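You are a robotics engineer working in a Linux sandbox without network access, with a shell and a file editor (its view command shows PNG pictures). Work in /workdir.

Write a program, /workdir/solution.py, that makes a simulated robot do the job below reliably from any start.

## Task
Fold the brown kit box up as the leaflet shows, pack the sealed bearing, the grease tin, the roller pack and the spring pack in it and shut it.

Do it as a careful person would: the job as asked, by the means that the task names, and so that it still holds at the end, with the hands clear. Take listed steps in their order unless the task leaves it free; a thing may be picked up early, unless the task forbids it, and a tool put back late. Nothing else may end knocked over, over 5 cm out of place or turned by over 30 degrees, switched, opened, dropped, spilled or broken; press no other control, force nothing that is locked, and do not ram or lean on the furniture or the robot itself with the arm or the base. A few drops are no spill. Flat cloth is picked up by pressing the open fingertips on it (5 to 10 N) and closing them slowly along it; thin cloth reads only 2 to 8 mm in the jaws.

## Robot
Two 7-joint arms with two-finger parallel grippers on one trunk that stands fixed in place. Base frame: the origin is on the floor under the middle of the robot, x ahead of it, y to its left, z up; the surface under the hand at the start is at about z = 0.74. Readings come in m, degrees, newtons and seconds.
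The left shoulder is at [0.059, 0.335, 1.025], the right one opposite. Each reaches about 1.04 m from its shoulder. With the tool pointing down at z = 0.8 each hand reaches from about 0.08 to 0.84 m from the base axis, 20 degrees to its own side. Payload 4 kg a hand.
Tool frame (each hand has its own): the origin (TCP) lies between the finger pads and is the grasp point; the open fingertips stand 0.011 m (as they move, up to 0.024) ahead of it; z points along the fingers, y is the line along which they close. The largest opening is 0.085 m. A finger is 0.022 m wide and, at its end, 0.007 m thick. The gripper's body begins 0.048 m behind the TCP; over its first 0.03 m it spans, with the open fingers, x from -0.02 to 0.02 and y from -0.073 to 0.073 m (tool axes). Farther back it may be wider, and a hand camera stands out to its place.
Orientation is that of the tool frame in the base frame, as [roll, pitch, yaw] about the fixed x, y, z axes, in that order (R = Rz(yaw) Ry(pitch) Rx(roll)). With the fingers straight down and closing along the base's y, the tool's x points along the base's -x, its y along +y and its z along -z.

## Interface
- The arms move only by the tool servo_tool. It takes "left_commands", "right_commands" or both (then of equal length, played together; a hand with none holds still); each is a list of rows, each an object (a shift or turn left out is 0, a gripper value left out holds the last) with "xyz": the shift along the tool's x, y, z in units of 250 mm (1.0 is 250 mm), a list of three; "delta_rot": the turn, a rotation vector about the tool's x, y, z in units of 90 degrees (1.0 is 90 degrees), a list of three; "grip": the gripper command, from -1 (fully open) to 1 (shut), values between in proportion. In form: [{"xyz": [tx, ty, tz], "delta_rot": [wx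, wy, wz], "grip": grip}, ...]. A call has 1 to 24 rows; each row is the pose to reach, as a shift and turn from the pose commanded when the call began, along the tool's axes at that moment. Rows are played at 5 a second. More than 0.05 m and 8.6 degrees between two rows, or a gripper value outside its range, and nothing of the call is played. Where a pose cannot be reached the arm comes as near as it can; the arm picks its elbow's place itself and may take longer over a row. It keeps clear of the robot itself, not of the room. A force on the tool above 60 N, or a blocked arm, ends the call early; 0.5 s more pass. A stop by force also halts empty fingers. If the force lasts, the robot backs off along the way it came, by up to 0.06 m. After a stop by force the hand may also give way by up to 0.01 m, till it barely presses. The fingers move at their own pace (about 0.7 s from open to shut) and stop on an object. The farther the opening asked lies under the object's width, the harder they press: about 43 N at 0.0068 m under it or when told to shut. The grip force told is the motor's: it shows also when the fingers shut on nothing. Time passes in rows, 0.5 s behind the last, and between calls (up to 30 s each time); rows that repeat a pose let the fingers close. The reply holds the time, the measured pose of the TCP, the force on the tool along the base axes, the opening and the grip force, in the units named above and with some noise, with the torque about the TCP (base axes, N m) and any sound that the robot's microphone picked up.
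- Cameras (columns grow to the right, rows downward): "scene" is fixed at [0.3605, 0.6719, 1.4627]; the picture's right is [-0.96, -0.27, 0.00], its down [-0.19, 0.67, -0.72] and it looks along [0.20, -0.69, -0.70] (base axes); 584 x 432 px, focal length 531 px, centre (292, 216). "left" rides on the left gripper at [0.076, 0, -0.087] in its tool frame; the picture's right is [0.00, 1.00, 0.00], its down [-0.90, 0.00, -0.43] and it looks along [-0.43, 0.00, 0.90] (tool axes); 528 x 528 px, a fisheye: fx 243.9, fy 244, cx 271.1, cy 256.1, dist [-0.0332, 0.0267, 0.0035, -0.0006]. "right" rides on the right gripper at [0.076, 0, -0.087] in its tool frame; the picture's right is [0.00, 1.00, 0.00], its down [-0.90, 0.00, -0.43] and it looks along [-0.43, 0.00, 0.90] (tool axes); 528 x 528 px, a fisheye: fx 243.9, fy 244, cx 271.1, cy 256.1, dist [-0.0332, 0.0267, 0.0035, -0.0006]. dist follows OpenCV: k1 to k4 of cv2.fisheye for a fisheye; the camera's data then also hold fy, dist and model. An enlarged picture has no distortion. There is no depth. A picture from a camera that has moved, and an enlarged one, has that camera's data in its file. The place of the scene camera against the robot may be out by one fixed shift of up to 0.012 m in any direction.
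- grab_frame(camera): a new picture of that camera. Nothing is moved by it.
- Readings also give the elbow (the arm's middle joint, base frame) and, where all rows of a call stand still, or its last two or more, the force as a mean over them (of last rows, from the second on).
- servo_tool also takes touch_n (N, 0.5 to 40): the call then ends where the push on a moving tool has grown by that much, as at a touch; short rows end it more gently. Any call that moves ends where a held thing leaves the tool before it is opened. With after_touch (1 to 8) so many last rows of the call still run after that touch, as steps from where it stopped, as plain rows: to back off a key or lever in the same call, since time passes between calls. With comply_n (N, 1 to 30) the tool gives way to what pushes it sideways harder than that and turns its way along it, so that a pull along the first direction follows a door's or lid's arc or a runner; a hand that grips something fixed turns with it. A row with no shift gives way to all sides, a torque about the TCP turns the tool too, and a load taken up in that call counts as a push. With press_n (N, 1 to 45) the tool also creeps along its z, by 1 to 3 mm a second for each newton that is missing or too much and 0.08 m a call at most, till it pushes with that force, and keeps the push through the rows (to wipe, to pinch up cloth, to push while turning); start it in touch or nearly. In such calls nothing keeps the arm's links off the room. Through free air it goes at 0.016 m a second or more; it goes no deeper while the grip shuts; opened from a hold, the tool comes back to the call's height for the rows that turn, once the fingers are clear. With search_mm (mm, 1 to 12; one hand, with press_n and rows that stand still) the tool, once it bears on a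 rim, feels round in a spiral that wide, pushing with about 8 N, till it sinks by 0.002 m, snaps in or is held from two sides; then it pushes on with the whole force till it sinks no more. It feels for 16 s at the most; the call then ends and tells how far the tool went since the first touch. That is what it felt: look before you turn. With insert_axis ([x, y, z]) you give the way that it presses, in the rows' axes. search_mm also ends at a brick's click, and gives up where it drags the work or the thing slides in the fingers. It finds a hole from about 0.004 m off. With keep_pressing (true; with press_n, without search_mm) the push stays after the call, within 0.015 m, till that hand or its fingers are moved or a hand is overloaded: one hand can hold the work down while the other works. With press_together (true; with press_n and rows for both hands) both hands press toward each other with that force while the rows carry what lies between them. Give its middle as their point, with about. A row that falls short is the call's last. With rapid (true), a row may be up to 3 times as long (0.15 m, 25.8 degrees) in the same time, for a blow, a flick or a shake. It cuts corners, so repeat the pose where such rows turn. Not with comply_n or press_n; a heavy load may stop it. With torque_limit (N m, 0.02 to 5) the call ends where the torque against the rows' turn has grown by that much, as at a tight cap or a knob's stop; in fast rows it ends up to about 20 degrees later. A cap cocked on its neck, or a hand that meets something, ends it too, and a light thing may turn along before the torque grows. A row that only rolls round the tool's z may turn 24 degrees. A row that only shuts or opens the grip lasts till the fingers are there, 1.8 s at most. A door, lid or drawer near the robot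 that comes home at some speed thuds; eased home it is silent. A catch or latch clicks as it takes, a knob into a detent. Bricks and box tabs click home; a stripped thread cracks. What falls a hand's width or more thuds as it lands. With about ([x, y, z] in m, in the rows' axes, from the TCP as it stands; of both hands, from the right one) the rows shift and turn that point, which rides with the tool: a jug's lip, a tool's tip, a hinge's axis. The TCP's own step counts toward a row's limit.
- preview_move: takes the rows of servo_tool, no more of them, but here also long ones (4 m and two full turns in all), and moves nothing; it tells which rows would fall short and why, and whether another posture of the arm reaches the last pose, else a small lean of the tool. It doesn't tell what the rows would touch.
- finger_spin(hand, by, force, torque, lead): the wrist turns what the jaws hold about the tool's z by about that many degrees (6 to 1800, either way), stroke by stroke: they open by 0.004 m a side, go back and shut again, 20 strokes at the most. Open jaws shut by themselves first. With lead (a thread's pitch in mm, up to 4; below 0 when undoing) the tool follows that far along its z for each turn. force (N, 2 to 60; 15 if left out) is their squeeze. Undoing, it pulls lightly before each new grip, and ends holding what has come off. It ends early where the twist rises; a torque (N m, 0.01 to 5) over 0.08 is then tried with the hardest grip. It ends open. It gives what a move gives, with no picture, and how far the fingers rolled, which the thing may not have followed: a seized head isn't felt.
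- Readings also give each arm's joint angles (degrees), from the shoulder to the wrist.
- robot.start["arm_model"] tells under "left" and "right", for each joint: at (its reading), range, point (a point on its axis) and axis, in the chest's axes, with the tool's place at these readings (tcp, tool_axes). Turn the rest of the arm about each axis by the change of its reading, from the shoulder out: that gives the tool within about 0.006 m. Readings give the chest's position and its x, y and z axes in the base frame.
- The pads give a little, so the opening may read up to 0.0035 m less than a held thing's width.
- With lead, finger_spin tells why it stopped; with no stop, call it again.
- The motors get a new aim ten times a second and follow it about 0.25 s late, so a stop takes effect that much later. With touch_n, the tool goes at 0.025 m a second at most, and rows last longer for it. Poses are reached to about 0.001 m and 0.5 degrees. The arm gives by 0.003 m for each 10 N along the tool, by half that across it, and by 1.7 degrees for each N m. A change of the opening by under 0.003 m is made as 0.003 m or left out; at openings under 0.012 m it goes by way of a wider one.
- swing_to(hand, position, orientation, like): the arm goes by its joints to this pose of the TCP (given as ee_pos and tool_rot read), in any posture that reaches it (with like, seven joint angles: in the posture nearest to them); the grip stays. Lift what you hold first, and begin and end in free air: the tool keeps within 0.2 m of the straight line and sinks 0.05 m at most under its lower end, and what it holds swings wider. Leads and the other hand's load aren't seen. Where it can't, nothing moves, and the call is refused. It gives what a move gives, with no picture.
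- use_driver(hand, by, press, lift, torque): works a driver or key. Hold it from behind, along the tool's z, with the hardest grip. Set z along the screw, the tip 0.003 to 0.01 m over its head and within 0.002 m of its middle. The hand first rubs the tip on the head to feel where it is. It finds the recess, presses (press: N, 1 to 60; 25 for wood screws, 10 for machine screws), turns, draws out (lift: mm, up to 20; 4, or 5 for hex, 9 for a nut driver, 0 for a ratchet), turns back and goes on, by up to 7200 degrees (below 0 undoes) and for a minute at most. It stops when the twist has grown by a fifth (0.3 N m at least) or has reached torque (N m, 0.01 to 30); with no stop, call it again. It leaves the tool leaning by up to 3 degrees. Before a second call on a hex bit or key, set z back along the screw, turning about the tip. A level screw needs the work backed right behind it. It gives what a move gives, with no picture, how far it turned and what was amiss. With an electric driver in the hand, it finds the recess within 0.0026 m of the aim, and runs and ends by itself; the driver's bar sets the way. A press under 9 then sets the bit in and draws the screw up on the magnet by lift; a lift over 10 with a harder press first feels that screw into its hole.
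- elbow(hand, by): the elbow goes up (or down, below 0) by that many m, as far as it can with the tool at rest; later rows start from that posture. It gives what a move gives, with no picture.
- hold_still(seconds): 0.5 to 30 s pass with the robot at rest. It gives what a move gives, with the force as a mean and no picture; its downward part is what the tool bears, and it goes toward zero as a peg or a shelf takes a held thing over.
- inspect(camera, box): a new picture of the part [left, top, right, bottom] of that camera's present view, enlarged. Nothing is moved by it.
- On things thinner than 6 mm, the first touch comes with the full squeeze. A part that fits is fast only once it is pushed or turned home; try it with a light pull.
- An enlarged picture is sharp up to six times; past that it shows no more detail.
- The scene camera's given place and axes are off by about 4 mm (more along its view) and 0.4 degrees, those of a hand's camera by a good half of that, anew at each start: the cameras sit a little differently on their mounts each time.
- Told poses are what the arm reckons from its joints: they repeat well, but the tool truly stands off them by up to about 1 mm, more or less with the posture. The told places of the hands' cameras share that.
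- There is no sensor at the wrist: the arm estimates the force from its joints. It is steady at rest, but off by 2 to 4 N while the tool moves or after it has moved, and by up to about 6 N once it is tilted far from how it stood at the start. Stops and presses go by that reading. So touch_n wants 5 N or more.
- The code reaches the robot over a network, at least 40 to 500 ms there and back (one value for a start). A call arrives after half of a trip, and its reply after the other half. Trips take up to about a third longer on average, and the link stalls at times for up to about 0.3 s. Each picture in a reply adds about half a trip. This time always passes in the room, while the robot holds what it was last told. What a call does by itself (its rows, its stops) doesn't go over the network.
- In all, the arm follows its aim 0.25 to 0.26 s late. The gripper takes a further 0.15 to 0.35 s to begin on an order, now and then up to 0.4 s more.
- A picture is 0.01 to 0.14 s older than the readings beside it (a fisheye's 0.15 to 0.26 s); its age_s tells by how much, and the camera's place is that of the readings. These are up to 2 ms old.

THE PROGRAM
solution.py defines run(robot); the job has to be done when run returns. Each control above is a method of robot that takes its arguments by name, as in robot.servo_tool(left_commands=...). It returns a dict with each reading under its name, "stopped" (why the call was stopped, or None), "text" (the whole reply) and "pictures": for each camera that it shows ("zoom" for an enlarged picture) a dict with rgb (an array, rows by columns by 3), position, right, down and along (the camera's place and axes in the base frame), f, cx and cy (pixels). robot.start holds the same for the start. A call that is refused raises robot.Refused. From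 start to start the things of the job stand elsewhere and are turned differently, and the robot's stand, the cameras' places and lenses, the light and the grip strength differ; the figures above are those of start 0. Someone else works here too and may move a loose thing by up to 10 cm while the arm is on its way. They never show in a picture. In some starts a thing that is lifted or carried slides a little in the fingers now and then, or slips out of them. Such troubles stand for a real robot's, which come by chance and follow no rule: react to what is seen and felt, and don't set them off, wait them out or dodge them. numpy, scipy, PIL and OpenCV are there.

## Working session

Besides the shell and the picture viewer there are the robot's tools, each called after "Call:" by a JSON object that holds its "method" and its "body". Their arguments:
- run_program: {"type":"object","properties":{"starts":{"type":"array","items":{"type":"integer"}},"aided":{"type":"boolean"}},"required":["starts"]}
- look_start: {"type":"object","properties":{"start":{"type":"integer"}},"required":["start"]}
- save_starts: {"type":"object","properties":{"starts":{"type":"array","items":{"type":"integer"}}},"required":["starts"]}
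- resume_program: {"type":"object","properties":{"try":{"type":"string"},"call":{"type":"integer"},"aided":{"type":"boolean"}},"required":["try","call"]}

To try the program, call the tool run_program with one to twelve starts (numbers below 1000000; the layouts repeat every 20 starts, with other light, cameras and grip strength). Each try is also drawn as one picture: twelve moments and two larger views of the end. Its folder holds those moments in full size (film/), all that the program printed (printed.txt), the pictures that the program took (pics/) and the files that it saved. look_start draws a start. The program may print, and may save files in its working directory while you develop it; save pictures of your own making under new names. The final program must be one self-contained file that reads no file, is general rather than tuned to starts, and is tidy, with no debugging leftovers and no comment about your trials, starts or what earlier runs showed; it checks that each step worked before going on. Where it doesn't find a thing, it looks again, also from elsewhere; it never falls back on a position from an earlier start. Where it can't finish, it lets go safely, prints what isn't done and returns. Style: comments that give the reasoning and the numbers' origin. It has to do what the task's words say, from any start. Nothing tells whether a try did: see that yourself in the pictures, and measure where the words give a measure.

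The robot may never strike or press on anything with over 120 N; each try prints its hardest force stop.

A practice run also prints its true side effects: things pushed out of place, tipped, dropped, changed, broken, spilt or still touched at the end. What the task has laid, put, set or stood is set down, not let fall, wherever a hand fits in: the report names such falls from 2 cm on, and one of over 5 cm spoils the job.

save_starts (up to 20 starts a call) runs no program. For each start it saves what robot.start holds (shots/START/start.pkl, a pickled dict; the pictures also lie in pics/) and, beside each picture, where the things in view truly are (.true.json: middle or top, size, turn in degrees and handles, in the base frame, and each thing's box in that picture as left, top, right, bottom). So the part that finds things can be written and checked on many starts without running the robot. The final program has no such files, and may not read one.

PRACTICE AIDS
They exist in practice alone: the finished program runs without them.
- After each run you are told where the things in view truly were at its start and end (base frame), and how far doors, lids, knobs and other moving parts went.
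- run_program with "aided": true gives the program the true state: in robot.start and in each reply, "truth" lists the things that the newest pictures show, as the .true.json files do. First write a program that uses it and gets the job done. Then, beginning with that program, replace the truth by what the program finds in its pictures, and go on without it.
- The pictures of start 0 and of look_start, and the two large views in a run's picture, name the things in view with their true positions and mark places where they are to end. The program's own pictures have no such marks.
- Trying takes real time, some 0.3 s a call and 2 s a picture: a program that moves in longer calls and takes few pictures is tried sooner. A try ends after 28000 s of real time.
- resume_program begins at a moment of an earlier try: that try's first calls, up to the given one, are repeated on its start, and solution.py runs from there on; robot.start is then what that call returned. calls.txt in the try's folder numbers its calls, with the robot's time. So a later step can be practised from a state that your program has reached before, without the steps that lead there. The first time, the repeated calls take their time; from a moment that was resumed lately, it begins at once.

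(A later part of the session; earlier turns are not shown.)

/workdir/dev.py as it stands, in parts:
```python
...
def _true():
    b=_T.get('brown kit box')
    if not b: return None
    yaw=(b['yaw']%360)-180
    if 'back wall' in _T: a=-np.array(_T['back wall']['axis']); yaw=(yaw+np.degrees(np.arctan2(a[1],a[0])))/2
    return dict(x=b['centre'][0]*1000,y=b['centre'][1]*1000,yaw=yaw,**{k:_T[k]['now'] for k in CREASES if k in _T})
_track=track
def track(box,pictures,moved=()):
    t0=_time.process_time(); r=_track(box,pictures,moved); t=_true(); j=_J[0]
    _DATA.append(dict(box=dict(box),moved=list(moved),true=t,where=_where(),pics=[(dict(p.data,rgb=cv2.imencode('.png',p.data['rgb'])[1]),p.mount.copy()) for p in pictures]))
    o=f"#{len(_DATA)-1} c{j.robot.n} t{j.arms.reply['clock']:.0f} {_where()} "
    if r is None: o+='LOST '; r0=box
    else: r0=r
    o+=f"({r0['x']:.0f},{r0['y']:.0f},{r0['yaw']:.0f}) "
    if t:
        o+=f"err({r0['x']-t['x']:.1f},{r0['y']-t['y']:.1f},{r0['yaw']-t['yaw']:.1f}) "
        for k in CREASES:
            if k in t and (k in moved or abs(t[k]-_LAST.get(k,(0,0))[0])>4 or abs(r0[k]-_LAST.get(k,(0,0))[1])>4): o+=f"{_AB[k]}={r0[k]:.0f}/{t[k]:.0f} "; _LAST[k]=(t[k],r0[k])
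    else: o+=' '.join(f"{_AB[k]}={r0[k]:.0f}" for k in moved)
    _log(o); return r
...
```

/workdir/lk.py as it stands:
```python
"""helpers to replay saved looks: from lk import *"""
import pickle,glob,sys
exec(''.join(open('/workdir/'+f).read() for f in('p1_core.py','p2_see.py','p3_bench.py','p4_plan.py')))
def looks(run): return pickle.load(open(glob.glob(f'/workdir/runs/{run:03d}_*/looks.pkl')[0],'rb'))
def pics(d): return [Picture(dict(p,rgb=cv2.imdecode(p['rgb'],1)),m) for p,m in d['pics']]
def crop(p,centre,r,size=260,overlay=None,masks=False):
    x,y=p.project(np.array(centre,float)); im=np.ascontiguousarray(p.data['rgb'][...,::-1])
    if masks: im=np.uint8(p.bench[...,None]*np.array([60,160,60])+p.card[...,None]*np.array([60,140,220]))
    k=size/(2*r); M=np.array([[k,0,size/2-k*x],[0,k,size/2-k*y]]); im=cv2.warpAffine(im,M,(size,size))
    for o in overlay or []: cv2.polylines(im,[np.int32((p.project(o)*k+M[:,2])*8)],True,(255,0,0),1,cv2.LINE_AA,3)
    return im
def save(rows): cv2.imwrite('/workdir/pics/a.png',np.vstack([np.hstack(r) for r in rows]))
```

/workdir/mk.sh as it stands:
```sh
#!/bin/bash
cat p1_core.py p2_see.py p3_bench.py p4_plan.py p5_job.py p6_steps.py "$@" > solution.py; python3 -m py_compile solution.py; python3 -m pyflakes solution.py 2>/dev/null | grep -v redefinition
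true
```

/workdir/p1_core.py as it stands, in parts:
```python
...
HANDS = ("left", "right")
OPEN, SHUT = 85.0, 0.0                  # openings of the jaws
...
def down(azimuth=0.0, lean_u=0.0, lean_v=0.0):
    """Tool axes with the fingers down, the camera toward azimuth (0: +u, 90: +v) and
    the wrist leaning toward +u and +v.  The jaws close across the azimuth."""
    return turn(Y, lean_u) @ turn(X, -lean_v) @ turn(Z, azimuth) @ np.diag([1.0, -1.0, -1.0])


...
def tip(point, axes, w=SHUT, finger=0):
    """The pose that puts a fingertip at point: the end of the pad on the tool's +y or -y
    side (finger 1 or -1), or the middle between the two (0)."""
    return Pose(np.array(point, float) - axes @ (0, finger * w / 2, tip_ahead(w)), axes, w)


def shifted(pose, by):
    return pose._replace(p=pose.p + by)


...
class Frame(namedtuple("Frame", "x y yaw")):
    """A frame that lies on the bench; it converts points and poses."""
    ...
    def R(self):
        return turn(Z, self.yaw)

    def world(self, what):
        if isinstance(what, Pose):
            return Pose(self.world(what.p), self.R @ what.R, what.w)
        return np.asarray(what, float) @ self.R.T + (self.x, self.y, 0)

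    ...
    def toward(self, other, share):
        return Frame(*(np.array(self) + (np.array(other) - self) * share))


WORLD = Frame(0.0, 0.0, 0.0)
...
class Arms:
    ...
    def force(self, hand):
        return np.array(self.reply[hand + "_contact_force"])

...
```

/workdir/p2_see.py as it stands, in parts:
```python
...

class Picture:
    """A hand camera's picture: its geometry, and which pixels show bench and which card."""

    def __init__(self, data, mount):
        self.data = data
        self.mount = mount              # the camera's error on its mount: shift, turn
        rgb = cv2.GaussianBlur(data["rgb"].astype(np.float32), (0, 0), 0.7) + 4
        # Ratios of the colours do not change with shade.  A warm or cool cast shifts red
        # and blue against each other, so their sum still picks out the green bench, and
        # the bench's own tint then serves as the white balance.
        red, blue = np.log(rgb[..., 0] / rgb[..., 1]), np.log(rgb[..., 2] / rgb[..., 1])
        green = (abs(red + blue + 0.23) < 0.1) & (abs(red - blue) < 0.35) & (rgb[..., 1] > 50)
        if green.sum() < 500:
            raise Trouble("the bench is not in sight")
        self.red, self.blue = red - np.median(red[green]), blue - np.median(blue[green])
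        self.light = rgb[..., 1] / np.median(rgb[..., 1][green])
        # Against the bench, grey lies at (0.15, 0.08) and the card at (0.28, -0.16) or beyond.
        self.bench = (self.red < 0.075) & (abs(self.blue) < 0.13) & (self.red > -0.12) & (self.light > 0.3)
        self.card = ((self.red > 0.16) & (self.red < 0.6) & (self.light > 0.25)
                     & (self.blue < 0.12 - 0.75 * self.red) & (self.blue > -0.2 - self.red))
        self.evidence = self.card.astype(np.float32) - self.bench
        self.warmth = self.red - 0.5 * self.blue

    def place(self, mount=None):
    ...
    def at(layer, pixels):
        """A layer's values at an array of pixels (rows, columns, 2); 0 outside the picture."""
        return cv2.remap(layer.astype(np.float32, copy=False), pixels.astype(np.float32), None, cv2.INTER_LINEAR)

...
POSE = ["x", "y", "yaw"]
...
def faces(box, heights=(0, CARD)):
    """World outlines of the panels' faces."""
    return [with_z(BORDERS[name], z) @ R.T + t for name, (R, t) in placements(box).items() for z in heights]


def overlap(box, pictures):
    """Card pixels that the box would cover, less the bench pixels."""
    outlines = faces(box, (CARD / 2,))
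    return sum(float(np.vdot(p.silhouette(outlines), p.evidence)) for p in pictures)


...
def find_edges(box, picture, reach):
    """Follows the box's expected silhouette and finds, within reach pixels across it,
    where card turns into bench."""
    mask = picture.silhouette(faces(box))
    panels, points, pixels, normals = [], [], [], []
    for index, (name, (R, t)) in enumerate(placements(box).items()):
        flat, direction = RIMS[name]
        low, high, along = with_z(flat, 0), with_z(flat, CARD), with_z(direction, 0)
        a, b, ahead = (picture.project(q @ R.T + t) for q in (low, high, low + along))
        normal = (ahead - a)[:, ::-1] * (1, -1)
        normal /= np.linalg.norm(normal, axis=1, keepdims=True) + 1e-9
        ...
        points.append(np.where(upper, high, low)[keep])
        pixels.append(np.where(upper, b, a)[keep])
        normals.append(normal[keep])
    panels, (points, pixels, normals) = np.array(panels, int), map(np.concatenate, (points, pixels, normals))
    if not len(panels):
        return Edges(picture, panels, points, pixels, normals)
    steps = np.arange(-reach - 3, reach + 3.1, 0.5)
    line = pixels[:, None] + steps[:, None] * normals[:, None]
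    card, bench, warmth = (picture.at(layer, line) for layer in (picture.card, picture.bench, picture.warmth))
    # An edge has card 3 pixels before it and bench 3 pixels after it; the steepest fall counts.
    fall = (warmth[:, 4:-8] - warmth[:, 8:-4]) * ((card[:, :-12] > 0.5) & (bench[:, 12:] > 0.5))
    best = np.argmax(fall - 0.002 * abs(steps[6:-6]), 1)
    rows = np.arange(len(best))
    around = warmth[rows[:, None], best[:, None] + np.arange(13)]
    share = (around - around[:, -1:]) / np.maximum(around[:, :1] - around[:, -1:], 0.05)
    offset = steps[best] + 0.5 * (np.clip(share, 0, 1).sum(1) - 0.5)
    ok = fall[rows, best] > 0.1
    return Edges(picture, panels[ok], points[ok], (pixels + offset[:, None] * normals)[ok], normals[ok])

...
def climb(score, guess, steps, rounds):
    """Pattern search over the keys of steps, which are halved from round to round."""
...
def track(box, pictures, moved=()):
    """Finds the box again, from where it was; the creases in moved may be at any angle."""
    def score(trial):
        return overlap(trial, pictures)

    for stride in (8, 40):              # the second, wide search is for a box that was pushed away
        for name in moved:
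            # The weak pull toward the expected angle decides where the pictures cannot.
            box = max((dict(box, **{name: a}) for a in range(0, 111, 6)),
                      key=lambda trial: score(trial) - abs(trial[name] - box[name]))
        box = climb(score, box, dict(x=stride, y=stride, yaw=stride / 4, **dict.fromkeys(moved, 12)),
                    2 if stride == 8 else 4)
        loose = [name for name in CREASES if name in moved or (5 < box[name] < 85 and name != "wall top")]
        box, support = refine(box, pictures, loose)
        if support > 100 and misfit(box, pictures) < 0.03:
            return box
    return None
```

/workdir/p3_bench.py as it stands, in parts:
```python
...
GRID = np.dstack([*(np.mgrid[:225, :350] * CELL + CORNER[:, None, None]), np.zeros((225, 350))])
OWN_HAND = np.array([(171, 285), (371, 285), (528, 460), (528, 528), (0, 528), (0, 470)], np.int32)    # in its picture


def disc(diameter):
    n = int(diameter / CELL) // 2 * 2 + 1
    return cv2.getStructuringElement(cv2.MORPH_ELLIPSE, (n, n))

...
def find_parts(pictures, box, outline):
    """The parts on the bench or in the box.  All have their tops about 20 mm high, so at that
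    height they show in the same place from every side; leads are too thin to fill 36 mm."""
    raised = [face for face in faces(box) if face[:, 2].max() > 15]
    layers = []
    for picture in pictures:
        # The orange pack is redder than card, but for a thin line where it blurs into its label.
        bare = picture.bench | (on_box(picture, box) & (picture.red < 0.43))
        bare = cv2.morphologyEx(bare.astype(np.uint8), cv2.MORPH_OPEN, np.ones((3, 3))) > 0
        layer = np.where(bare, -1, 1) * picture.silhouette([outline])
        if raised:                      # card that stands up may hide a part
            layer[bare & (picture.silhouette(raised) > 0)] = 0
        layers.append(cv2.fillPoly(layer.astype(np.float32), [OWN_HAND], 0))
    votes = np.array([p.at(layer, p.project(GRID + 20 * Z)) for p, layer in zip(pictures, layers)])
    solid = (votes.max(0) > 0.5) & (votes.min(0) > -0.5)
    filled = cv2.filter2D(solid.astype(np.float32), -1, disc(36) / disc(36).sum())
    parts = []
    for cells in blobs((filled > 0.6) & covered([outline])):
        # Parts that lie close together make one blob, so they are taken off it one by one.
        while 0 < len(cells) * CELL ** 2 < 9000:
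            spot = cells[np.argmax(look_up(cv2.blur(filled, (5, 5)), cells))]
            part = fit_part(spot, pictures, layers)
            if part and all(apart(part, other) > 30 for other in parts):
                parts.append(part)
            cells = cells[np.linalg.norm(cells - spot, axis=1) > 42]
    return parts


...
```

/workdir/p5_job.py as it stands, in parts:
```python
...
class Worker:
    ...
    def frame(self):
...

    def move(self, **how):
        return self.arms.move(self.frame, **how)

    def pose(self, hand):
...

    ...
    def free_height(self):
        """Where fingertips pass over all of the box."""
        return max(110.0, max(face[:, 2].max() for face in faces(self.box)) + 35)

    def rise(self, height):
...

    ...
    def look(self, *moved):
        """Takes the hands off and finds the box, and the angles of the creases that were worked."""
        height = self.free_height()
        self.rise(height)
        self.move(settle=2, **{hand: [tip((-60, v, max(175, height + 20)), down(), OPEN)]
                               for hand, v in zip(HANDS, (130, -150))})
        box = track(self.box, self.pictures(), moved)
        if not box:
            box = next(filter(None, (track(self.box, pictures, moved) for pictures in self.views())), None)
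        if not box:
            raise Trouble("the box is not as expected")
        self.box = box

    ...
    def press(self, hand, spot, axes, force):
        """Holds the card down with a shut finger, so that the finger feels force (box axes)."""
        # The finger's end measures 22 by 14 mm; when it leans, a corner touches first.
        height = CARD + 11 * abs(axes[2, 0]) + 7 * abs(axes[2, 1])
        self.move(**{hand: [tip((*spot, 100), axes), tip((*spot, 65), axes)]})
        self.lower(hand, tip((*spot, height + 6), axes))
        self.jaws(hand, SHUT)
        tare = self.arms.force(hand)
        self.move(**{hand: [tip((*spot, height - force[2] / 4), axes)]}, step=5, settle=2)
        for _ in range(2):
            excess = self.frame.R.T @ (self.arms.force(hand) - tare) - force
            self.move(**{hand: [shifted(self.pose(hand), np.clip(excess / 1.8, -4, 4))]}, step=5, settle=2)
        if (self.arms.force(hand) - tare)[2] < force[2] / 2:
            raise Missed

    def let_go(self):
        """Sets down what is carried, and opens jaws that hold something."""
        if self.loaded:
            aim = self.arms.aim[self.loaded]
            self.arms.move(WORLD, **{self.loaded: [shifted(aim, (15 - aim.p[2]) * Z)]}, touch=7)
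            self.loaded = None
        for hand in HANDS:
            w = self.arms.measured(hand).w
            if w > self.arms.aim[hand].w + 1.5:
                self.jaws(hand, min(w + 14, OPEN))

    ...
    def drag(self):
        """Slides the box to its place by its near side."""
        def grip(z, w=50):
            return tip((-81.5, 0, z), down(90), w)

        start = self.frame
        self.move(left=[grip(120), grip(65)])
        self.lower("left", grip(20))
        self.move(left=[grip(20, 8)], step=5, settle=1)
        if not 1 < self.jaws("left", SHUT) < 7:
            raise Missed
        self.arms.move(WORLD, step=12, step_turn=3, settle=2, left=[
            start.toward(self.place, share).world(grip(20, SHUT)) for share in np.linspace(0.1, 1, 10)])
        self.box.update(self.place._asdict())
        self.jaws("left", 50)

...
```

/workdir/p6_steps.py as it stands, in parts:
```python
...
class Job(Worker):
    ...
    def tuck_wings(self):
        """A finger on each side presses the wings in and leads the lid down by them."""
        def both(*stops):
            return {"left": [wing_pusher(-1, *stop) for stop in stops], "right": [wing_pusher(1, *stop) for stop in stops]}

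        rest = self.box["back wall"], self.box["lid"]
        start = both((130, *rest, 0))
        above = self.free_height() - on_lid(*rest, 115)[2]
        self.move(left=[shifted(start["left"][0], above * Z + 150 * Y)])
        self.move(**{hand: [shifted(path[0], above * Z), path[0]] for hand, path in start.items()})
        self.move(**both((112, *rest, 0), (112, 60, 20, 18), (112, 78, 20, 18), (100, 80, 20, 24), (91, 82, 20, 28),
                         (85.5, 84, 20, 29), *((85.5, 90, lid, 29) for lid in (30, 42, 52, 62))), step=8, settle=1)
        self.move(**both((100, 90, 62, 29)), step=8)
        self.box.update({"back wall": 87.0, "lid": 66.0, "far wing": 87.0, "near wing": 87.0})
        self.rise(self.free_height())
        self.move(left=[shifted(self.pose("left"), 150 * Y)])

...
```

```bash
cd /workdir; sed -n '/^c41 /,/^c66 /p' runs/051*/moves.txt | cut -c1-190; grep -c "stop" runs/051*/moves.txt; sed -n '/^c4[1-9] /p;/^c5[0-4] /p' runs/050*/moves.txt | cut -c1-120 | sed -n 5,13p
```

```text
c41 fold_side:1126 l p[-94 120 122] lag[ 0.2  0.4 -0.2] F[1 0 0] w85.0 r p[ 40 -70 109] lag[-0.5  0.1 -0.7] F[ 0  3 -2] w0.0 
c42 fold_side:1127 l p[-95   0  72] lag[-0.6  0.5 -0.1] F[0 0 0] w85.0 r p[ 40   0 100] lag[ 0.3 -0.  -0.1] F[ 2  2 -2] w0.0 
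c43 press:932 r p[40 -1 65] lag[-0.4 -0.9 -0.4] F[ 2  1 -2] w0.0 
c44 press:933 r p[40  0 14] lag[-0.2  0.2 -0.5] F[ 1  1 -1] w0.0 
c45 press:934 r p[40  0 15] lag[ 0.3 -0.   0.2] F[ 1  1 -1] w0.0 
c46 press:936 r p[40  0  7] lag[0.2 0.3 3.7] F[ 1 -1  3] w0.0 
c47 press:939 r p[40  0  6] lag[2.4 1.2 7.1] F[3 0 6] w0.0 
c48 press:939 r p[40  0  6] lag[ 3.2  1.4 10.7] F[ 4  0 10] w0.0 
c49 rise:846 l p[-94   0 110] lag[ 0.3 -0.  -0.2] F[ 0  0 -2] w85.0 r p[ 37  -2 110] lag[-0.3 -0.4  0.1] F[ 1  2 -2] w0.0 
c50 look:902 l p[-60 130 175] lag[-0.1 -0.2 -0.1] F[ 1  1 -1] w85.0 r p[ -60 -151  175] lag[-0.1 -1.   0.1] F[2 0 0] w85.0 
c53 fold_side:1126 l p[-94 120 123] lag[-0.1  0.4  0.3] F[1 1 1] w85.0 r p[ 40 -70 110] lag[-0.3  0.4 -0. ] F[ 1  2 -3] w0.0 
c54 fold_side:1127 l p[-95   0  72] lag[-0.6 -0.2 -0.4] F[ 1  2 -1] w85.0 r p[ 40   0 100] lag[-0.2  0.1 -0. ] F[ 1  2 -3] w0.0 
c55 press:932 r p[40 -1 65] lag[-0.4 -0.7 -0. ] F[ 0  2 -3] w0.0 
c56 press:933 r p[40  0 15] lag[-0.4 -0.1  0.2] F[ 0  2 -2] w0.0 
c57 press:934 r p[40  0 15] lag[-0.3  0.   0.3] F[ 0  2 -2] w0.0 
c58 press:936 r p[40  1  6] lag[0.1 0.5 3.6] F[ 1 -1  4] w0.0 
c59 press:939 r p[40  1  6] lag[1.9 1.8 6.9] F[2 2 7] w0.0 
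c60 press:939 r p[40  1  6] lag[ 2.9  1.7 10.6] F[ 3  1 10] w0.0 
c61 fold_side:1135 l p[-93   0   8] lag[-0.5 -0.  -0. ] F[2 1 2] w85.0 
c62 fold_side:1136 l p[-86   0   1] lag[-7.3 -0.1  1.7] F[-13   0   9] w85.0 
c63 fold_side:1137 l p[-54   0  42] lag[-0.1  0.2  0.2] F[-1  1 -2] w85.0 
c64 fold_side:1138 l p[-92   0  73] lag[-0.  -0.   0.4] F[ 0  1 -2] w85.0 
c65 fold_side:1150 l p[-63 120 122] lag[-0.2  0.5 -0.1] F[1 0 0] w85.0 r p[ 39 -70 110] lag[-0.6  0.1  0.2] F[ 1  0 -1] w0.0 
c66 look:902 l p[-60 131 175] lag[ 0.4  0.6 -0.3] F[ 1  1 -2] w85.0 r p[ -60 -150  175] lag[ 0.3  0.2 -0.2] F[ 1  1 -1] w85.0 
0
c45 press:924 r p[40  1 15] lag[0.3 0.7 0.2] F[ 1 -2  1] w0.0 
c46 press:926 r p[41  0  6] lag[0.6 0.2 3.5] F[ 1 -2  7] w0.0 
c47 press:929 r p[41  0  6] lag[2.5 0.5 7. ] F[ 2 -2 12] w0.0 
c48 press:929 r p[41  1  6] lag[ 4.1  1.3 10.8] F[ 2 -3 18] w0.0 
c49 fold_side:1116 l p[-93   0   9] lag[-1.   0.4  0.5] F[0 0 0] w85.0 
c50 fold_side:1117 l p[-87  -1   1] lag[-7.8 -0.7  2.1] F[-10   1   8] w85.0 
c51 fold_side:1118 l p[-60   1  44] lag[-6.   0.9  2. ] F[-10   3   7] w85.0 
c52 fold_side:1119 l p[-92   0  73] lag[0.2 0.4 0.6] F[ 3  1 -1] w85.0 
c53 fold_side:1131 l p[-63 120 122] lag[-0.   0.3  0.1] F[ 0 -1  1] w85.0 r p[ 41 -70 110] lag[ 0.5  0.1 -0.3] F[ 1  0 -
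```

```bash
cd /workdir; python3 - <<'E'
s=open('p5_job.py').read()
i=s.index("        for _ in range(2):\n            excess"); j=s.index("    def let_go")
s=s[:i]+'''        # A stretched arm is half as stiff as a bent one, so the push is set by feel.
        for _ in range(8):
            excess = self.frame.R.T @ (self.arms.force(hand) - tare) - force
            if abs(excess).max() < 2.5:
                return
            self.move(**{hand: [shifted(self.pose(hand), np.clip(excess / 1.8, -6, 6))]}, step=5, settle=2)
        if excess[2] < -force[2] / 3:
            raise Missed

'''+s[j:]
s=s.replace('''        self.move(settle=2, **{hand: [tip((-60, v, max(175, height + 20)), down(), OPEN)]
                               for hand, v in zip(HANDS, (130, -150))})
''','''        # Seen from one place, a panel's edge lies in the same line at two angles; hence the offset.
        height = max(175, height + 20)
        self.move(left=[tip((-50, 130, height), down(), OPEN)], right=[tip((-160, -140, height), down(), OPEN)], settle=2)
''')
open('p5_job.py','w').write(s)
s=open('p2_see.py').read()
s=s.replace('''        for name in moved:
            # The weak pull toward the expected angle decides where the pictures cannot.
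            box = max((dict(box, **{name: a}) for a in range(0, 111, 6)),
                      key=lambda trial: score(trial) - abs(trial[name] - box[name]))
        box = climb(score, box, dict(x=stride, y=stride, yaw=stride / 4, **dict.fromkeys(moved, 12)),
                    2 if stride == 8 else 4)
''','''        for _ in range(2):
            for name in moved:
                # The weak pull toward the expected angle decides where the pictures cannot.
                box = max((dict(box, **{name: a}) for a in [box[name], *range(0, 111, 6)]),
                          key=lambda trial: score(trial) - abs(trial[name] - expected[name]))
            box = climb(score, box, dict(x=stride, y=stride, yaw=stride / 4), 3 if stride == 8 else 5)
''').replace('''    for stride in (8, 40):''','''    expected = box
    for stride in (8, 40):''')
open('p2_see.py','w').write(s)
E
python3 - <<'E' 2>&1 | tail -20
from lk import *
import time
D=looks(51)
for k in (4,7):
    d=D[k]; t=time.time(); b=track(d['box'],pics(d),d['moved']); print(k,b['near side'],d['true']['near side'],time.time()-t)
E
./mk.sh dev.py
cat > lg.sh <<'E'
#!/bin/bash
# compact log of a run: lg.sh RUN [from-look]
sed -E 's/ c[0-9]+ t[0-9]+//; s/arrange\///; s/pack\/survey/ps/; s/ \([-0-9]+,[-0-9]+,[-0-9]+\) err/ /' /workdir/runs/$(printf %03d $1)_*/log.txt | awk -v n=${2:-0} '/^#/{k=substr($1,2)+0} k>=n' | grep -v "survey (.*) $\|ps (.*) $\|   moved [sgr]" | cut -c1-${3:-120} | tr -s ' ' | tr '\n' '|'; echo
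E
chmod +x lg.sh
```

```text
4 8.889573375551386 10.2 0.2717416286468506
7 25.27547813074864 29.9 0.25464582443237305
```

Call:
{"method": "run_program", "body": {"starts": [8], "aided": true}}

```text
start 8: the program ran to its end; ended at 830 s after 425 calls; force stops 0; side effects: none; picture: runs/052_start8/film.png
truly, at the start (base frame, m): brown kit box middle [0.586, 0.17, 0.741], turned 168.0 degrees; sealed bearing middle [0.491, 0.392, 0.749], turned 53.0 degrees; brown kit box inside top [0.586, 0.168, 0.743], turned 168.0 degrees; grease tin middle [0.763, 0.349, 0.75], turned 43.0 degrees; roller pack middle [0.446, -0.204, 0.751], turned -106.0 degrees; spring pack middle [0.774, -0.242, 0.751], turned -151.0 degrees; brown kit box right front ear middle [0.507, 0.302, 0.741], turned to -0.0 degrees (shut 90.0, open 0.0); brown kit box inner wall middle [0.622, 0.333, 0.741], turned to 0.0 degrees (shut 90.0, open 0.0); brown kit box wall top middle [0.616, 0.306, 0.741], turned to -0.0 degrees (shut 90.0, open 0.0); brown kit box lid flap middle [0.519, -0.142, 0.741], turned to 0.0 degrees (shut 90.0, open 0.0); brown kit box front wall middle [0.61, 0.278, 0.741], turned to -0.0 degrees (shut 90.0, open 0.0); brown kit box lid middle [0.54, -0.043, 0.741], turned to 0.0 degrees (shut 90.0, open 0.0); brown kit box right side middle [0.483, 0.192, 0.741], turned to 0.0 degrees (shut 90.0, open 0.0); brown kit box left lid wing middle [0.633, -0.066, 0.741], turned to 0.0 degrees (shut 90.0, open 0.0); brown kit box right lid wing middle [0.446, -0.025, 0.741], turned to 0.0 degrees (shut 90.0, open 0.0); yellow plug middle [0.469, -0.352, 0.747], turned -90.0 degrees
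truly, at the end (base frame, m): brown kit box middle [0.538, 0.141, 0.741], turned 167.0 degrees; sealed bearing middle [0.491, 0.392, 0.749], turned 53.0 degrees; brown kit box inside top [0.537, 0.14, 0.743], turned 167.0 degrees; grease tin middle [0.763, 0.349, 0.75], turned 43.0 degrees; roller pack middle [0.436, -0.286, 0.751], turned -106.0 degrees; spring pack middle [0.774, -0.242, 0.751], turned -151.0 degrees; brown kit box right lid wing middle [0.406, -0.03, 0.82], turned to 47.6 degrees (shut 90.0, open 0.0); brown kit box wall top middle [0.557, 0.223, 0.791], turned to 87.6 degrees (shut 90.0, open 0.0); brown kit box right front ear middle [0.505, 0.234, 0.766], turned to 89.6 degrees (shut 90.0, open 0.0); brown kit box front wall middle [0.557, 0.226, 0.766], turned to 89.4 degrees (shut 90.0, open 0.0); brown kit box inner wall middle [0.556, 0.219, 0.767], turned to 91.5 degrees (shut 90.0, open 0.0); brown kit box lid middle [0.493, -0.054, 0.806], turned to -0.4 degrees (shut 90.0, open 0.0); brown kit box right back ear middle [0.467, 0.075, 0.766], turned to 95.0 degrees (shut 90.0, open 0.0); brown kit box lid flap middle [0.473, -0.14, 0.856], turned to 0.9 degrees (shut 90.0, open 0.0); brown kit box right side middle [0.458, 0.16, 0.766], turned to 89.1 degrees (shut 90.0, open 0.0); brown kit box back wall middle [0.514, 0.036, 0.754], turned to 29.9 degrees (shut 90.0, open 0.0)
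truly, parts that move: brown kit box right front ear turns from 90 (shut) to 0 (open) degrees: -0 at the start, -0 to 169.5 on the way, 89.6 at the end; brown kit box inner wall turns from 90 (shut) to 0 (open) degrees: 0 at the start, 0 to 108.6 on the way, 91.5 at the end; brown kit box wall top turns from 90 (shut) to 0 (open) degrees: -0 at the start, -0 to 98.5 on the way, 87.6 at the end; brown kit box lid flap turns from 90 (shut) to 0 (open) degrees: 0 at the start, 0 to 2.3 on the way, 0.9 at the end; brown kit box front wall turns from 90 (shut) to 0 (open) degrees: -0 at the start, -0 to 98.1 on the way, 89.4 at the end; brown kit box lid turns from 90 (shut) to 0 (open) degrees: 0 at the start, -1.3 to 10.8 on the way, -0.4 at the end; brown kit box right side turns from 90 (shut) to 0 (open) degrees: 0 at the start, 0 to 133.3 on the way, 89.1 at the end; brown kit box left lid wing turns from 90 (shut) to 0 (open) degrees: 0 at the start, -0.2 to 94.6 on the way, 47 at the end
Not done: the near wing is not folded
```

```bash
cd /workdir; ./lg.sh 52
```

```text
 place [538. 135. -12.] cost 277 [('p', 444, -202), ('p', 770, -243), ('r', 490, 392), ('r', 762, 350)]| carry p [ 444. -202. 74.] -> [ 436. -288. 74.] True| place [534. 143. -12.] cost 156 [('p', 769, -242), ('p', 435, -286), ('r', 491, 392), ('r', 762, 350)]|#2 look (-0.8,0.0,-0.4) |#3 look (-1.5,1.0,-0.4) Ns=26/28 |#4 look (-1.0,1.2,-0.4) Ns=68/68 | place [534. 143. -12.] cost 156 [('p', 769, -242), ('p', 435, -286), ('r', 491, 392), ('r', 764, 350)]|#6 look (-1.7,-0.2,-0.5) | GAP -5 drag:1030| GAP -5 drag:1033| GAP -8 rise:847| GAP -5 look:905| moved brown kit box [0.587, 0.17, 0.741] -> [0.536, 0.144, 0.741] tilt 0|#7 look (-0.9,-0.1,0.1) |#8 look (-0.8,-0.1,-0.0) Fs=24/0 |#9 look (-0.7,-0.5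,-0.0) Fs=33/0 |#10 look (-1.3,0.4,-0.1) Fs=69/68 |#11 look (-1.4,0.0,-0.1) Nf=90/90 |#12 look (-1.5,-0.1,0.0) Ff=90/91 |#13 look (-1.2,-0.1,0.0) Nb=97/91 |#14 look (-1.0,0.2,-0.0) Fb=79/0 |#15 look (-0.9,-0.2,0.0) F=4/1 T=0/8 I=3/1 |#16 look (-1.0,0.4,-0.0) F=48/49 T=16/12 I=-3/1 Fb=101/0 |#17 look (-1.4,-0.2,-0.3) F=82/90 T=80/80 I=96/99 Fs=90/89 Ns=90/89 | seat_tabs:1253 heard: click, click|#18 look (-1.2,0.3,-0.2) T=90/92 I=90/87 |#19 survey (-0.3,1.2,-0.1) F=88/89 | place [530. 146. -12.] cost 105 [('p', 435, -286), ('p', 771, -242), ('r', 491, 392), ('r', 762, 350)]|#20 look (-1.1,0.2,-0.2) |#21 look (-1.0,-0.3,0.1) B=26/-0 L=3/-1 Fb=90/0 Nb=90/95 |#22 look (-1.6,0.4,-0.1) B=30/-0 L=2/-0 Fw=44/0 |#23 look (-1.2,0.1,-0.2) B=29/-0 L=3/-0 Nw=-3/47 |#24 look (-0.7,0.2,-0.2) B=28/-0 L=4/-1 Nw=8/46 |#25 look (-1.4,-0.6,-0.3) T=90/88 I=90/91 B=29/-0 L=4/-0 Nw=13/46 |#26 look (-1.5,0.5,-0.2) B=28/-0 L=5/-0 Nw=20/48 |
```

```bash
cd /workdir; python3 - <<'E' 2>&1 | tail -20
from lk import *
d=looks(52)[23]; P=pics(d); b=dict(d['box']); o=faces(b,(1.5,)); c=Frame(b['x'],b['y'],b['yaw']).world((0,-100,40))
save([[crop(P[0],c,140,330,o),crop(P[0],c,140,330,o,1),crop(P[1],c,240,330,o),crop(P[1],c,240,330,o,1)]])
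E
```

```text
(no output)
```

View /workdir/pics/a.png

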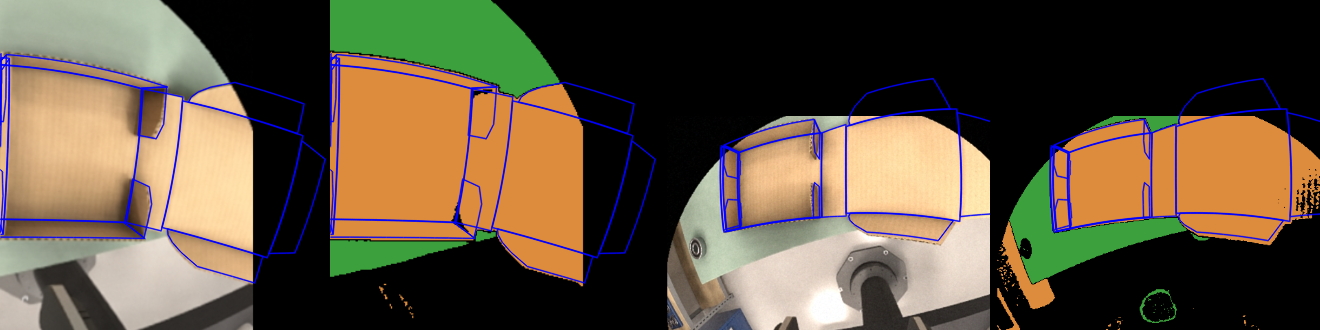

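```bash
cd /workdir; python3 - <<'E'
s=open('p3_bench.py').read()
import re
line=re.search(r'OWN_HAND = .*\n',s).group(0); s=s.replace(line,'')
s=s.replace("layers.append(cv2.fillPoly(layer.astype(np.float32), [OWN_HAND], 0))","layers.append((layer * picture.open_view).astype(np.float32))")
open('p3_bench.py','w').write(s)
s=open('p2_see.py').read()
s=s.replace('''class Picture:
    """A hand camera's picture: its geometry, and which pixels show bench and which card."""
''','''OWN_HAND = np.array([(171, 285), (371, 285), (528, 460), (528, 528), (0, 528), (0, 470)], np.int32)


class Picture:
    """A hand camera's picture: its geometry, and which pixels show bench and which card."""
''')
s=s.replace('''        self.evidence = self.card.astype(np.float32) - self.bench
''','''        # The open gripper fills the picture's lower middle, and the lens's circle cuts its corners.
        self.open_view = cv2.circle(np.zeros(green.shape, np.uint8), (int(data["cx"]), int(data["cy"])), 272, 1, -1)
        self.open_view = cv2.fillPoly(self.open_view, [OWN_HAND], 0) > 0
        # Card in deep shade or glare loses its colour, so such pixels tell nothing.
        self.not_card = self.bench | (self.open_view & (self.warmth < 0.2) & (self.light > 0.4) & (rgb.max(2) < 245))
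        self.evidence = self.card.astype(np.float32) - self.not_card
''').replace('''        self.warmth = self.red - 0.5 * self.blue
''','').replace('''        # The open gripper fills''','''        self.warmth = self.red - 0.5 * self.blue
        # The open gripper fills''')
s=s.replace("Card pixels that the box would cover, less the bench pixels.","Card pixels that the box would cover, less those that show something else.")
s=s.replace("where card turns into bench.","where the card ends.").replace("card, bench, warmth = (picture.at(layer, line) for layer in (picture.card, picture.bench, picture.warmth))","card, other, warmth = (picture.at(layer, line) for layer in (picture.card, picture.not_card, picture.warmth))")
s=s.replace("(bench[:, 12:] > 0.5)","(other[:, 12:] > 0.5)").replace("and bench 3 pixels after it","and none 3 pixels after it")
open('p2_see.py','w').write(s)
s=open('p5_job.py').read()
s=s.replace('''        height = max(175, height + 20)
        self.move(left=[tip((-50, 130, height), down(), OPEN)], right=[tip((-160, -140, height), down(), OPEN)], settle=2)
''','''        height = max(175, top(self.box) + 125)
        self.move(left=[tip((-50, 120, height), down(), OPEN)],
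                  right=[tip((-130, -150, height), down(0, -15), OPEN)], settle=2)
''').replace('''        height = self.free_height()
        self.rise(height)
''','''        self.rise(self.free_height())
''').replace("max(face[:, 2].max() for face in faces(self.box)) + 35","top(self.box) + 35")
s=s.replace('''        self.move(left=[grip(120), grip(65)])
''','''        self.move(left=[grip(120), grip(65)], right=[tip((-60, -290, 200), down(), OPEN)])
''')
s=s.replace('''        self.arms.move(WORLD, step=12, step_turn=3, settle=2, left=[
            start.toward(self.place, share).world(grip(20, SHUT)) for share in np.linspace(0.1, 1, 10)])
''','''        held = {hand: self.pose(hand) for hand in HANDS}    # the right hand keeps its distance
        self.arms.move(WORLD, step=12, step_turn=3, settle=2, **{
            hand: [start.toward(self.place, share).world(pose) for share in np.linspace(0.1, 1, 10)]
            for hand, pose in held.items()})
''')
s=s.replace("top(self.box)","box_height(self.box)")
open('p5_job.py','w').write(s)
s=open('p2_see.py').read()
s=s.replace('''def overlap(box''','''def box_height(box):
    return max(face[:, 2].max() for face in faces(box))


def overlap(box''')
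open('p2_see.py','w').write(s)
E
python3 - <<'E' 2>&1 | tail -20
from lk import *
D=looks(52)
p=pics(D[23])[1]; g=p.data['rgb'].max(2); print([int(g[256-int(r*.707),271-int(r*.707)]) for r in range(266,296,3)])
for k in (8,14,17,22,23):
    d=D[k]; b=track(d['box'],pics(d),d['moved']); print(k,[(m,round(b[m]),d['true'].get(m)) for m in d['moved']],[round(b[m]-d['true'][m],1) for m in POSE])
E
./mk.sh dev.py; sed -i "s/_T\[n\]=x$/_T[n]=x; _AGE[n]=s.n/; s/^_T={};/_AGE={}; _T={};/; s/for k in CREASES if k in _T})/for k in CREASES if k in _T and _AGE[k]>_J[0].robot.n-8})/" dev.py; sed -i "s/            if k in t and (k in moved/            if k not in t and k in moved: o+=f'{_AB[k]}={r0[k]:.0f} '\n            if k in t and (k in moved/" dev.py; ./mk.sh dev.py
```

```text
[174, 232, 239, 204, 5, 3, 2, 0, 0, 0]
8 [('far side', 18, 0.0)] [np.float64(-0.7), np.float64(-0.1), np.float64(0.0)]
14 [('far back ear', 100, 0.0)] [np.float64(-1.0), np.float64(0.2), np.float64(-0.0)]
17 [('front wall', 82, 89.5), ('inner wall', 96, 98.7)] [np.float64(-1.4), np.float64(-0.2), np.float64(-0.3)]
22 [('back wall', 29, -0.0), ('lid', 3, -0.5), ('far wing', 43, 0.0)] [np.float64(-1.6), np.float64(0.4), np.float64(-0.2)]
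23 [('back wall', 30, -0.0), ('lid', -2, -0.4), ('near wing', 44, 46.7)] [np.float64(-1.2), np.float64(0.1), np.float64(-0.3)]
```

Call:
{"method": "run_program", "body": {"starts": [8], "aided": true}}

```text
start 8: the program ran to its end; ended at 1051 s after 560 calls; force stops 0; side effects: none; picture: runs/053_start8/film.png
truly, at the start (base frame, m): brown kit box middle [0.586, 0.17, 0.741], turned 168.0 degrees; sealed bearing middle [0.491, 0.392, 0.749], turned 53.0 degrees; brown kit box inside top [0.586, 0.168, 0.743], turned 168.0 degrees; grease tin middle [0.763, 0.349, 0.75], turned 43.0 degrees; roller pack middle [0.446, -0.204, 0.751], turned -106.0 degrees; spring pack middle [0.774, -0.242, 0.751], turned -151.0 degrees; brown kit box right front ear middle [0.507, 0.302, 0.741], turned to -0.0 degrees (shut 90.0, open 0.0); brown kit box inner wall middle [0.622, 0.333, 0.741], turned to 0.0 degrees (shut 90.0, open 0.0); brown kit box wall top middle [0.616, 0.306, 0.741], turned to -0.0 degrees (shut 90.0, open 0.0); brown kit box lid flap middle [0.519, -0.142, 0.741], turned to 0.0 degrees (shut 90.0, open 0.0); brown kit box front wall middle [0.61, 0.278, 0.741], turned to -0.0 degrees (shut 90.0, open 0.0); brown kit box lid middle [0.54, -0.043, 0.741], turned to 0.0 degrees (shut 90.0, open 0.0); brown kit box right side middle [0.483, 0.192, 0.741], turned to 0.0 degrees (shut 90.0, open 0.0); brown kit box left lid wing middle [0.633, -0.066, 0.741], turned to 0.0 degrees (shut 90.0, open 0.0); brown kit box right lid wing middle [0.446, -0.025, 0.741], turned to 0.0 degrees (shut 90.0, open 0.0); yellow plug middle [0.469, -0.352, 0.747], turned -90.0 degrees
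truly, at the end (base frame, m): brown kit box middle [0.534, 0.144, 0.741], turned 167.0 degrees; sealed bearing middle [0.491, 0.392, 0.749], turned 53.0 degrees; brown kit box inside top [0.534, 0.143, 0.743], turned 167.0 degrees; grease tin middle [0.763, 0.349, 0.75], turned 43.0 degrees; roller pack middle [0.56, 0.1, 0.754], turned 168.0 degrees; spring pack middle [0.774, -0.242, 0.751], turned -151.0 degrees; yellow plug middle [0.775, -0.352, 0.747], turned -90.0 degrees; yellow plug middle [0.775, -0.398, 0.747], turned -90.0 degrees; yellow lead middle [0.622, -0.352, 0.743]; brown kit box left lid wing middle [0.579, -0.066, 0.821], turned to 47.8 degrees (shut 90.0, open 0.0); yellow plug middle [0.775, -0.444, 0.747], turned -90.0 degrees; yellow lead middle [0.622, -0.398, 0.743]; brown kit box wall top middle [0.553, 0.226, 0.791], turned to 85.9 degrees (shut 90.0, open 0.0); brown kit box lid flap middle [0.475, -0.122, 0.867], turned to 52.2 degrees (shut 90.0, open 0.0); yellow lead middle [0.622, -0.444, 0.743]; yellow plug middle [0.775, -0.49, 0.747], turned -90.0 degrees
truly, parts that move: brown kit box right front ear turns from 90 (shut) to 0 (open) degrees: -0 at the start, -0 to 169.4 on the way, 89.6 at the end; brown kit box inner wall turns from 90 (shut) to 0 (open) degrees: 0 at the start, 0 to 108.6 on the way, 93.2 at the end; brown kit box wall top turns from 90 (shut) to 0 (open) degrees: -0 at the start, -0 to 98.5 on the way, 85.9 at the end; brown kit box lid flap turns from 90 (shut) to 0 (open) degrees: 0 at the start, -0.2 to 104.5 on the way, 52.2 at the end; brown kit box front wall turns from 90 (shut) to 0 (open) degrees: -0 at the start, -0 to 98 on the way, 89.4 at the end; brown kit box lid turns from 90 (shut) to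 0 (open) degrees: 0 at the start, -1.4 to 10.3 on the way, -0.4 at the end; brown kit box right side turns from 90 (shut) to 0 (open) degrees: 0 at the start, 0 to 132.8 on the way, 89 at the end; brown kit box left lid wing turns from 90 (shut) to 0 (open) degrees: 0 at the start, -0.2 to 94.6 on the way, 47.8 at the end
Not done: not all parts are packed
```

```bash
cd /workdir; ./lg.sh 53 19
```

```text
#19 look (-2.4,0.2,-0.2) T=90/87 I=90/92 | place [532. 147. -13.] cost 102 [('p', 432, -276), ('p', 771, -242), ('r', 490, 392), ('r', 762, 350)]|#21 look (-2.2,-0.1,-0.1) |#22 look (-1.4,0.1,0.2) B=28 L=-1/-1 Nb=90/96 |#23 look (-1.7,0.0,-0.0) B=31 L=-1/-0 Fw=45 |#24 look (-1.4,-0.3,0.2) B=30 L=-1/-1 Nw=45/47 |#25 look (-0.8,0.7,0.1) B=32 L=-3/-0 P=53/52 |#26 ps (-0.1,1.8,0.1) Fw=47/48 | carry p [ 431. -276. 69.] -> [492. 116. -13.] False| carry p [ 500. -276. 63.] -> [558. 101. -13.] True| travel:986 right hand out of reach, approached as far as the arm can: row 13 (row 13: joint 1, 4 at its end (1 is at| carry:1003 right hand out of reach, approached as far as the arm can: row 1 (row 1: joint 1, 4 at its end (1 is at t| carry p [ 772. -242. 33.] -> [492. 116. -13.] False| rise:858 right hand out of reach, approached as far as the arm can: row 2 (row 2: joint 1, 4 at its end (1 is at the| travel:986 right hand out of reach, approached as far as the arm can: row 13 (row 13: joint 1, 4 at its end (1 is at| carry:1003 right hand out of reach, approached as far as the arm can: row 1 (row 1: joint 1, 4 at its end (1 is at t| carry p [ 768. -242. 33.] -> [492. 116. -13.] False| rise:858 right hand out of reach, approached as far as the arm can: row 2 (row 2: joint 1, 4 at its end (1 is at the| travel:986 right hand out of reach, approached as far as the arm can: row 13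 (row 13: joint 1, 4 at its end (1 is at| carry:1003 right hand out of reach, approached as far as the arm can: row 1 (row 1: joint 1, 4 at its end (1 is at t| carry p [ 770. -242. 33.] -> [492. 117. -13.] False| rise:858 right hand out of reach, approached as far as the arm can: row 2 (row 2: joint 1, 4 at its end (1 is at the| travel:986 right hand out of reach, approached as far as the arm can: row 13 (row 13: joint 1, 4 at its end (1 is at| carry:1003 right hand out of reach, approached as far as the arm can: row 1 (row 1: joint 1, 4 at its end (1 is at t| carry p [ 770. -242. 33.] -> [492. 116. -13.] False| rise:858 right hand out of reach, approached as far as the arm can: row 2 (row 2: joint 1, 4 at its end (1 is at the| travel:986 right hand out of reach, approached as far as the arm can: row 13 (row 13: joint 4 at its end (1 is at th| carry:1003 right hand out of reach, approached as far as the arm can: row 1 (row 1: joint 1, 4 at its end (1 is at t| carry p [ 770. -242. 33.] -> [492. 116. -13.] False| rise:858 right hand out of reach, approached as far as the arm can: row 2 (row 2: joint 1, 4 at its end (1 is at the| travel:986 right hand out of reach, approached as far as the arm can: row 13 (row 13: joint 4 at its end (1 is at th| carry:1003 right hand out of reach, approached as far as the arm can: row 1 (row 1: joint 1, 4 at its end (1 is at t| carry p [ 770. -242. 36.] -> [492. 116. -13.] False| rise:858 right hand out of reach, approached as far as the arm can: row 2 (row 2: joint 1, 4 at its end (1 is at the| travel:986 right hand out of reach, approached as far as the arm can: row 13 (row 13: joint 1, 4 at its end (1 is at| carry:1003 right hand out of reach, approached as far as the arm can: row 1 (row 1: joint 1, 4 at its end (1 is at t| carry p [ 769.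 -242. 33.] -> [492. 116. -13.] False| rise:858 right hand out of reach, approached as far as the arm can: row 2 (row 2: joint 1, 4 at its end (1 is at the| travel:986 right hand out of reach, approached as far as the arm can: row 13 (row 13: joint 1, 4 at its end (1 is at| carry:1003 right hand out of reach, approached as far as the arm can: row 1 (row 1: joint 1, 4 at its end (1 is at t| carry p [ 769. -242. 36.] -> [492. 116. -13.] False| rise:858 right hand out of reach, approached as far as the arm can: row 2 (row 2: joint 1, 4 at its end (1 is at the| travel:986 right hand out of reach, approached as far as the arm can: row 13 (row 13: joint 4 at its end (1 is at th| carry:1003 right hand out of reach, approached as far as the arm can: row 1 (row 1: joint 1, 4 at its end (1 is at t| carry p [ 770. -242. 32.] -> [492. 116. -13.] False| rise:858 right hand out of reach, approached as far as the arm can: row 2 (row 2: joint 1, 4 at its end (1 is at the| travel:986 right hand out of reach, approached as far as the arm can: row 13 (row 13: joint 1, 4 at its end (1 is at| carry:1003 right hand out of reach, approached as far as the arm can: row 1 (row 1: joint 1, 4 at its end (1 is at t| carry p [ 770. -243. 36.] -> [492. 116. -13.] False| rise:858 right hand out of reach, approached as far as the arm can: row 2 (row 2: joint 1, 4 at its end (1 is at the|
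```

```bash
cd /workdir; ls; wc -l p*.py dev.py; cat mk.sh lg.sh
```

```text
__pycache__
close_e1.py
col.py
dev.py
dry.py
dry2.py
e1.py
hm.py
lay.py
lg.sh
lib.py
lid.py
lk.py
mk.sh
mont.py
old
p1_core.py
p2_see.py
p3_bench.py
p4_plan.py
p5_job.py
p6_steps.py
pics
rc.py
rect.py
runs
shots
solution.py
start0
t_cal.py
t_ik.py
t_map.py
t_plan.py
t_survey.py
t_zoom.py
tab.py
tab2.py
top.py
topv.py
tray.py
true_poses.json
views
  195 p1_core.py
  270 p2_see.py
  161 p3_bench.py
  185 p4_plan.py
  264 p5_job.py
  375 p6_steps.py
   79 dev.py
 1529 total
#!/bin/bash
cat p1_core.py p2_see.py p3_bench.py p4_plan.py p5_job.py p6_steps.py "$@" > solution.py; python3 -m py_compile solution.py; python3 -m pyflakes solution.py 2>/dev/null | grep -v redefinition
true
#!/bin/bash
# compact log of a run: lg.sh RUN [from-look]
sed -E 's/ c[0-9]+ t[0-9]+//; s/arrange\///; s/pack\/survey/ps/; s/ \([-0-9]+,[-0-9]+,[-0-9]+\) err/ /' /workdir/runs/$(printf %03d $1)_*/log.txt | awk -v n=${2:-0} '/^#/{k=substr($1,2)+0} k>=n' | grep -v "survey (.*) $\|ps (.*) $\|   moved [sgr]" | cut -c1-${3:-120} | tr -s ' ' | tr '\n' '|'; echo
```

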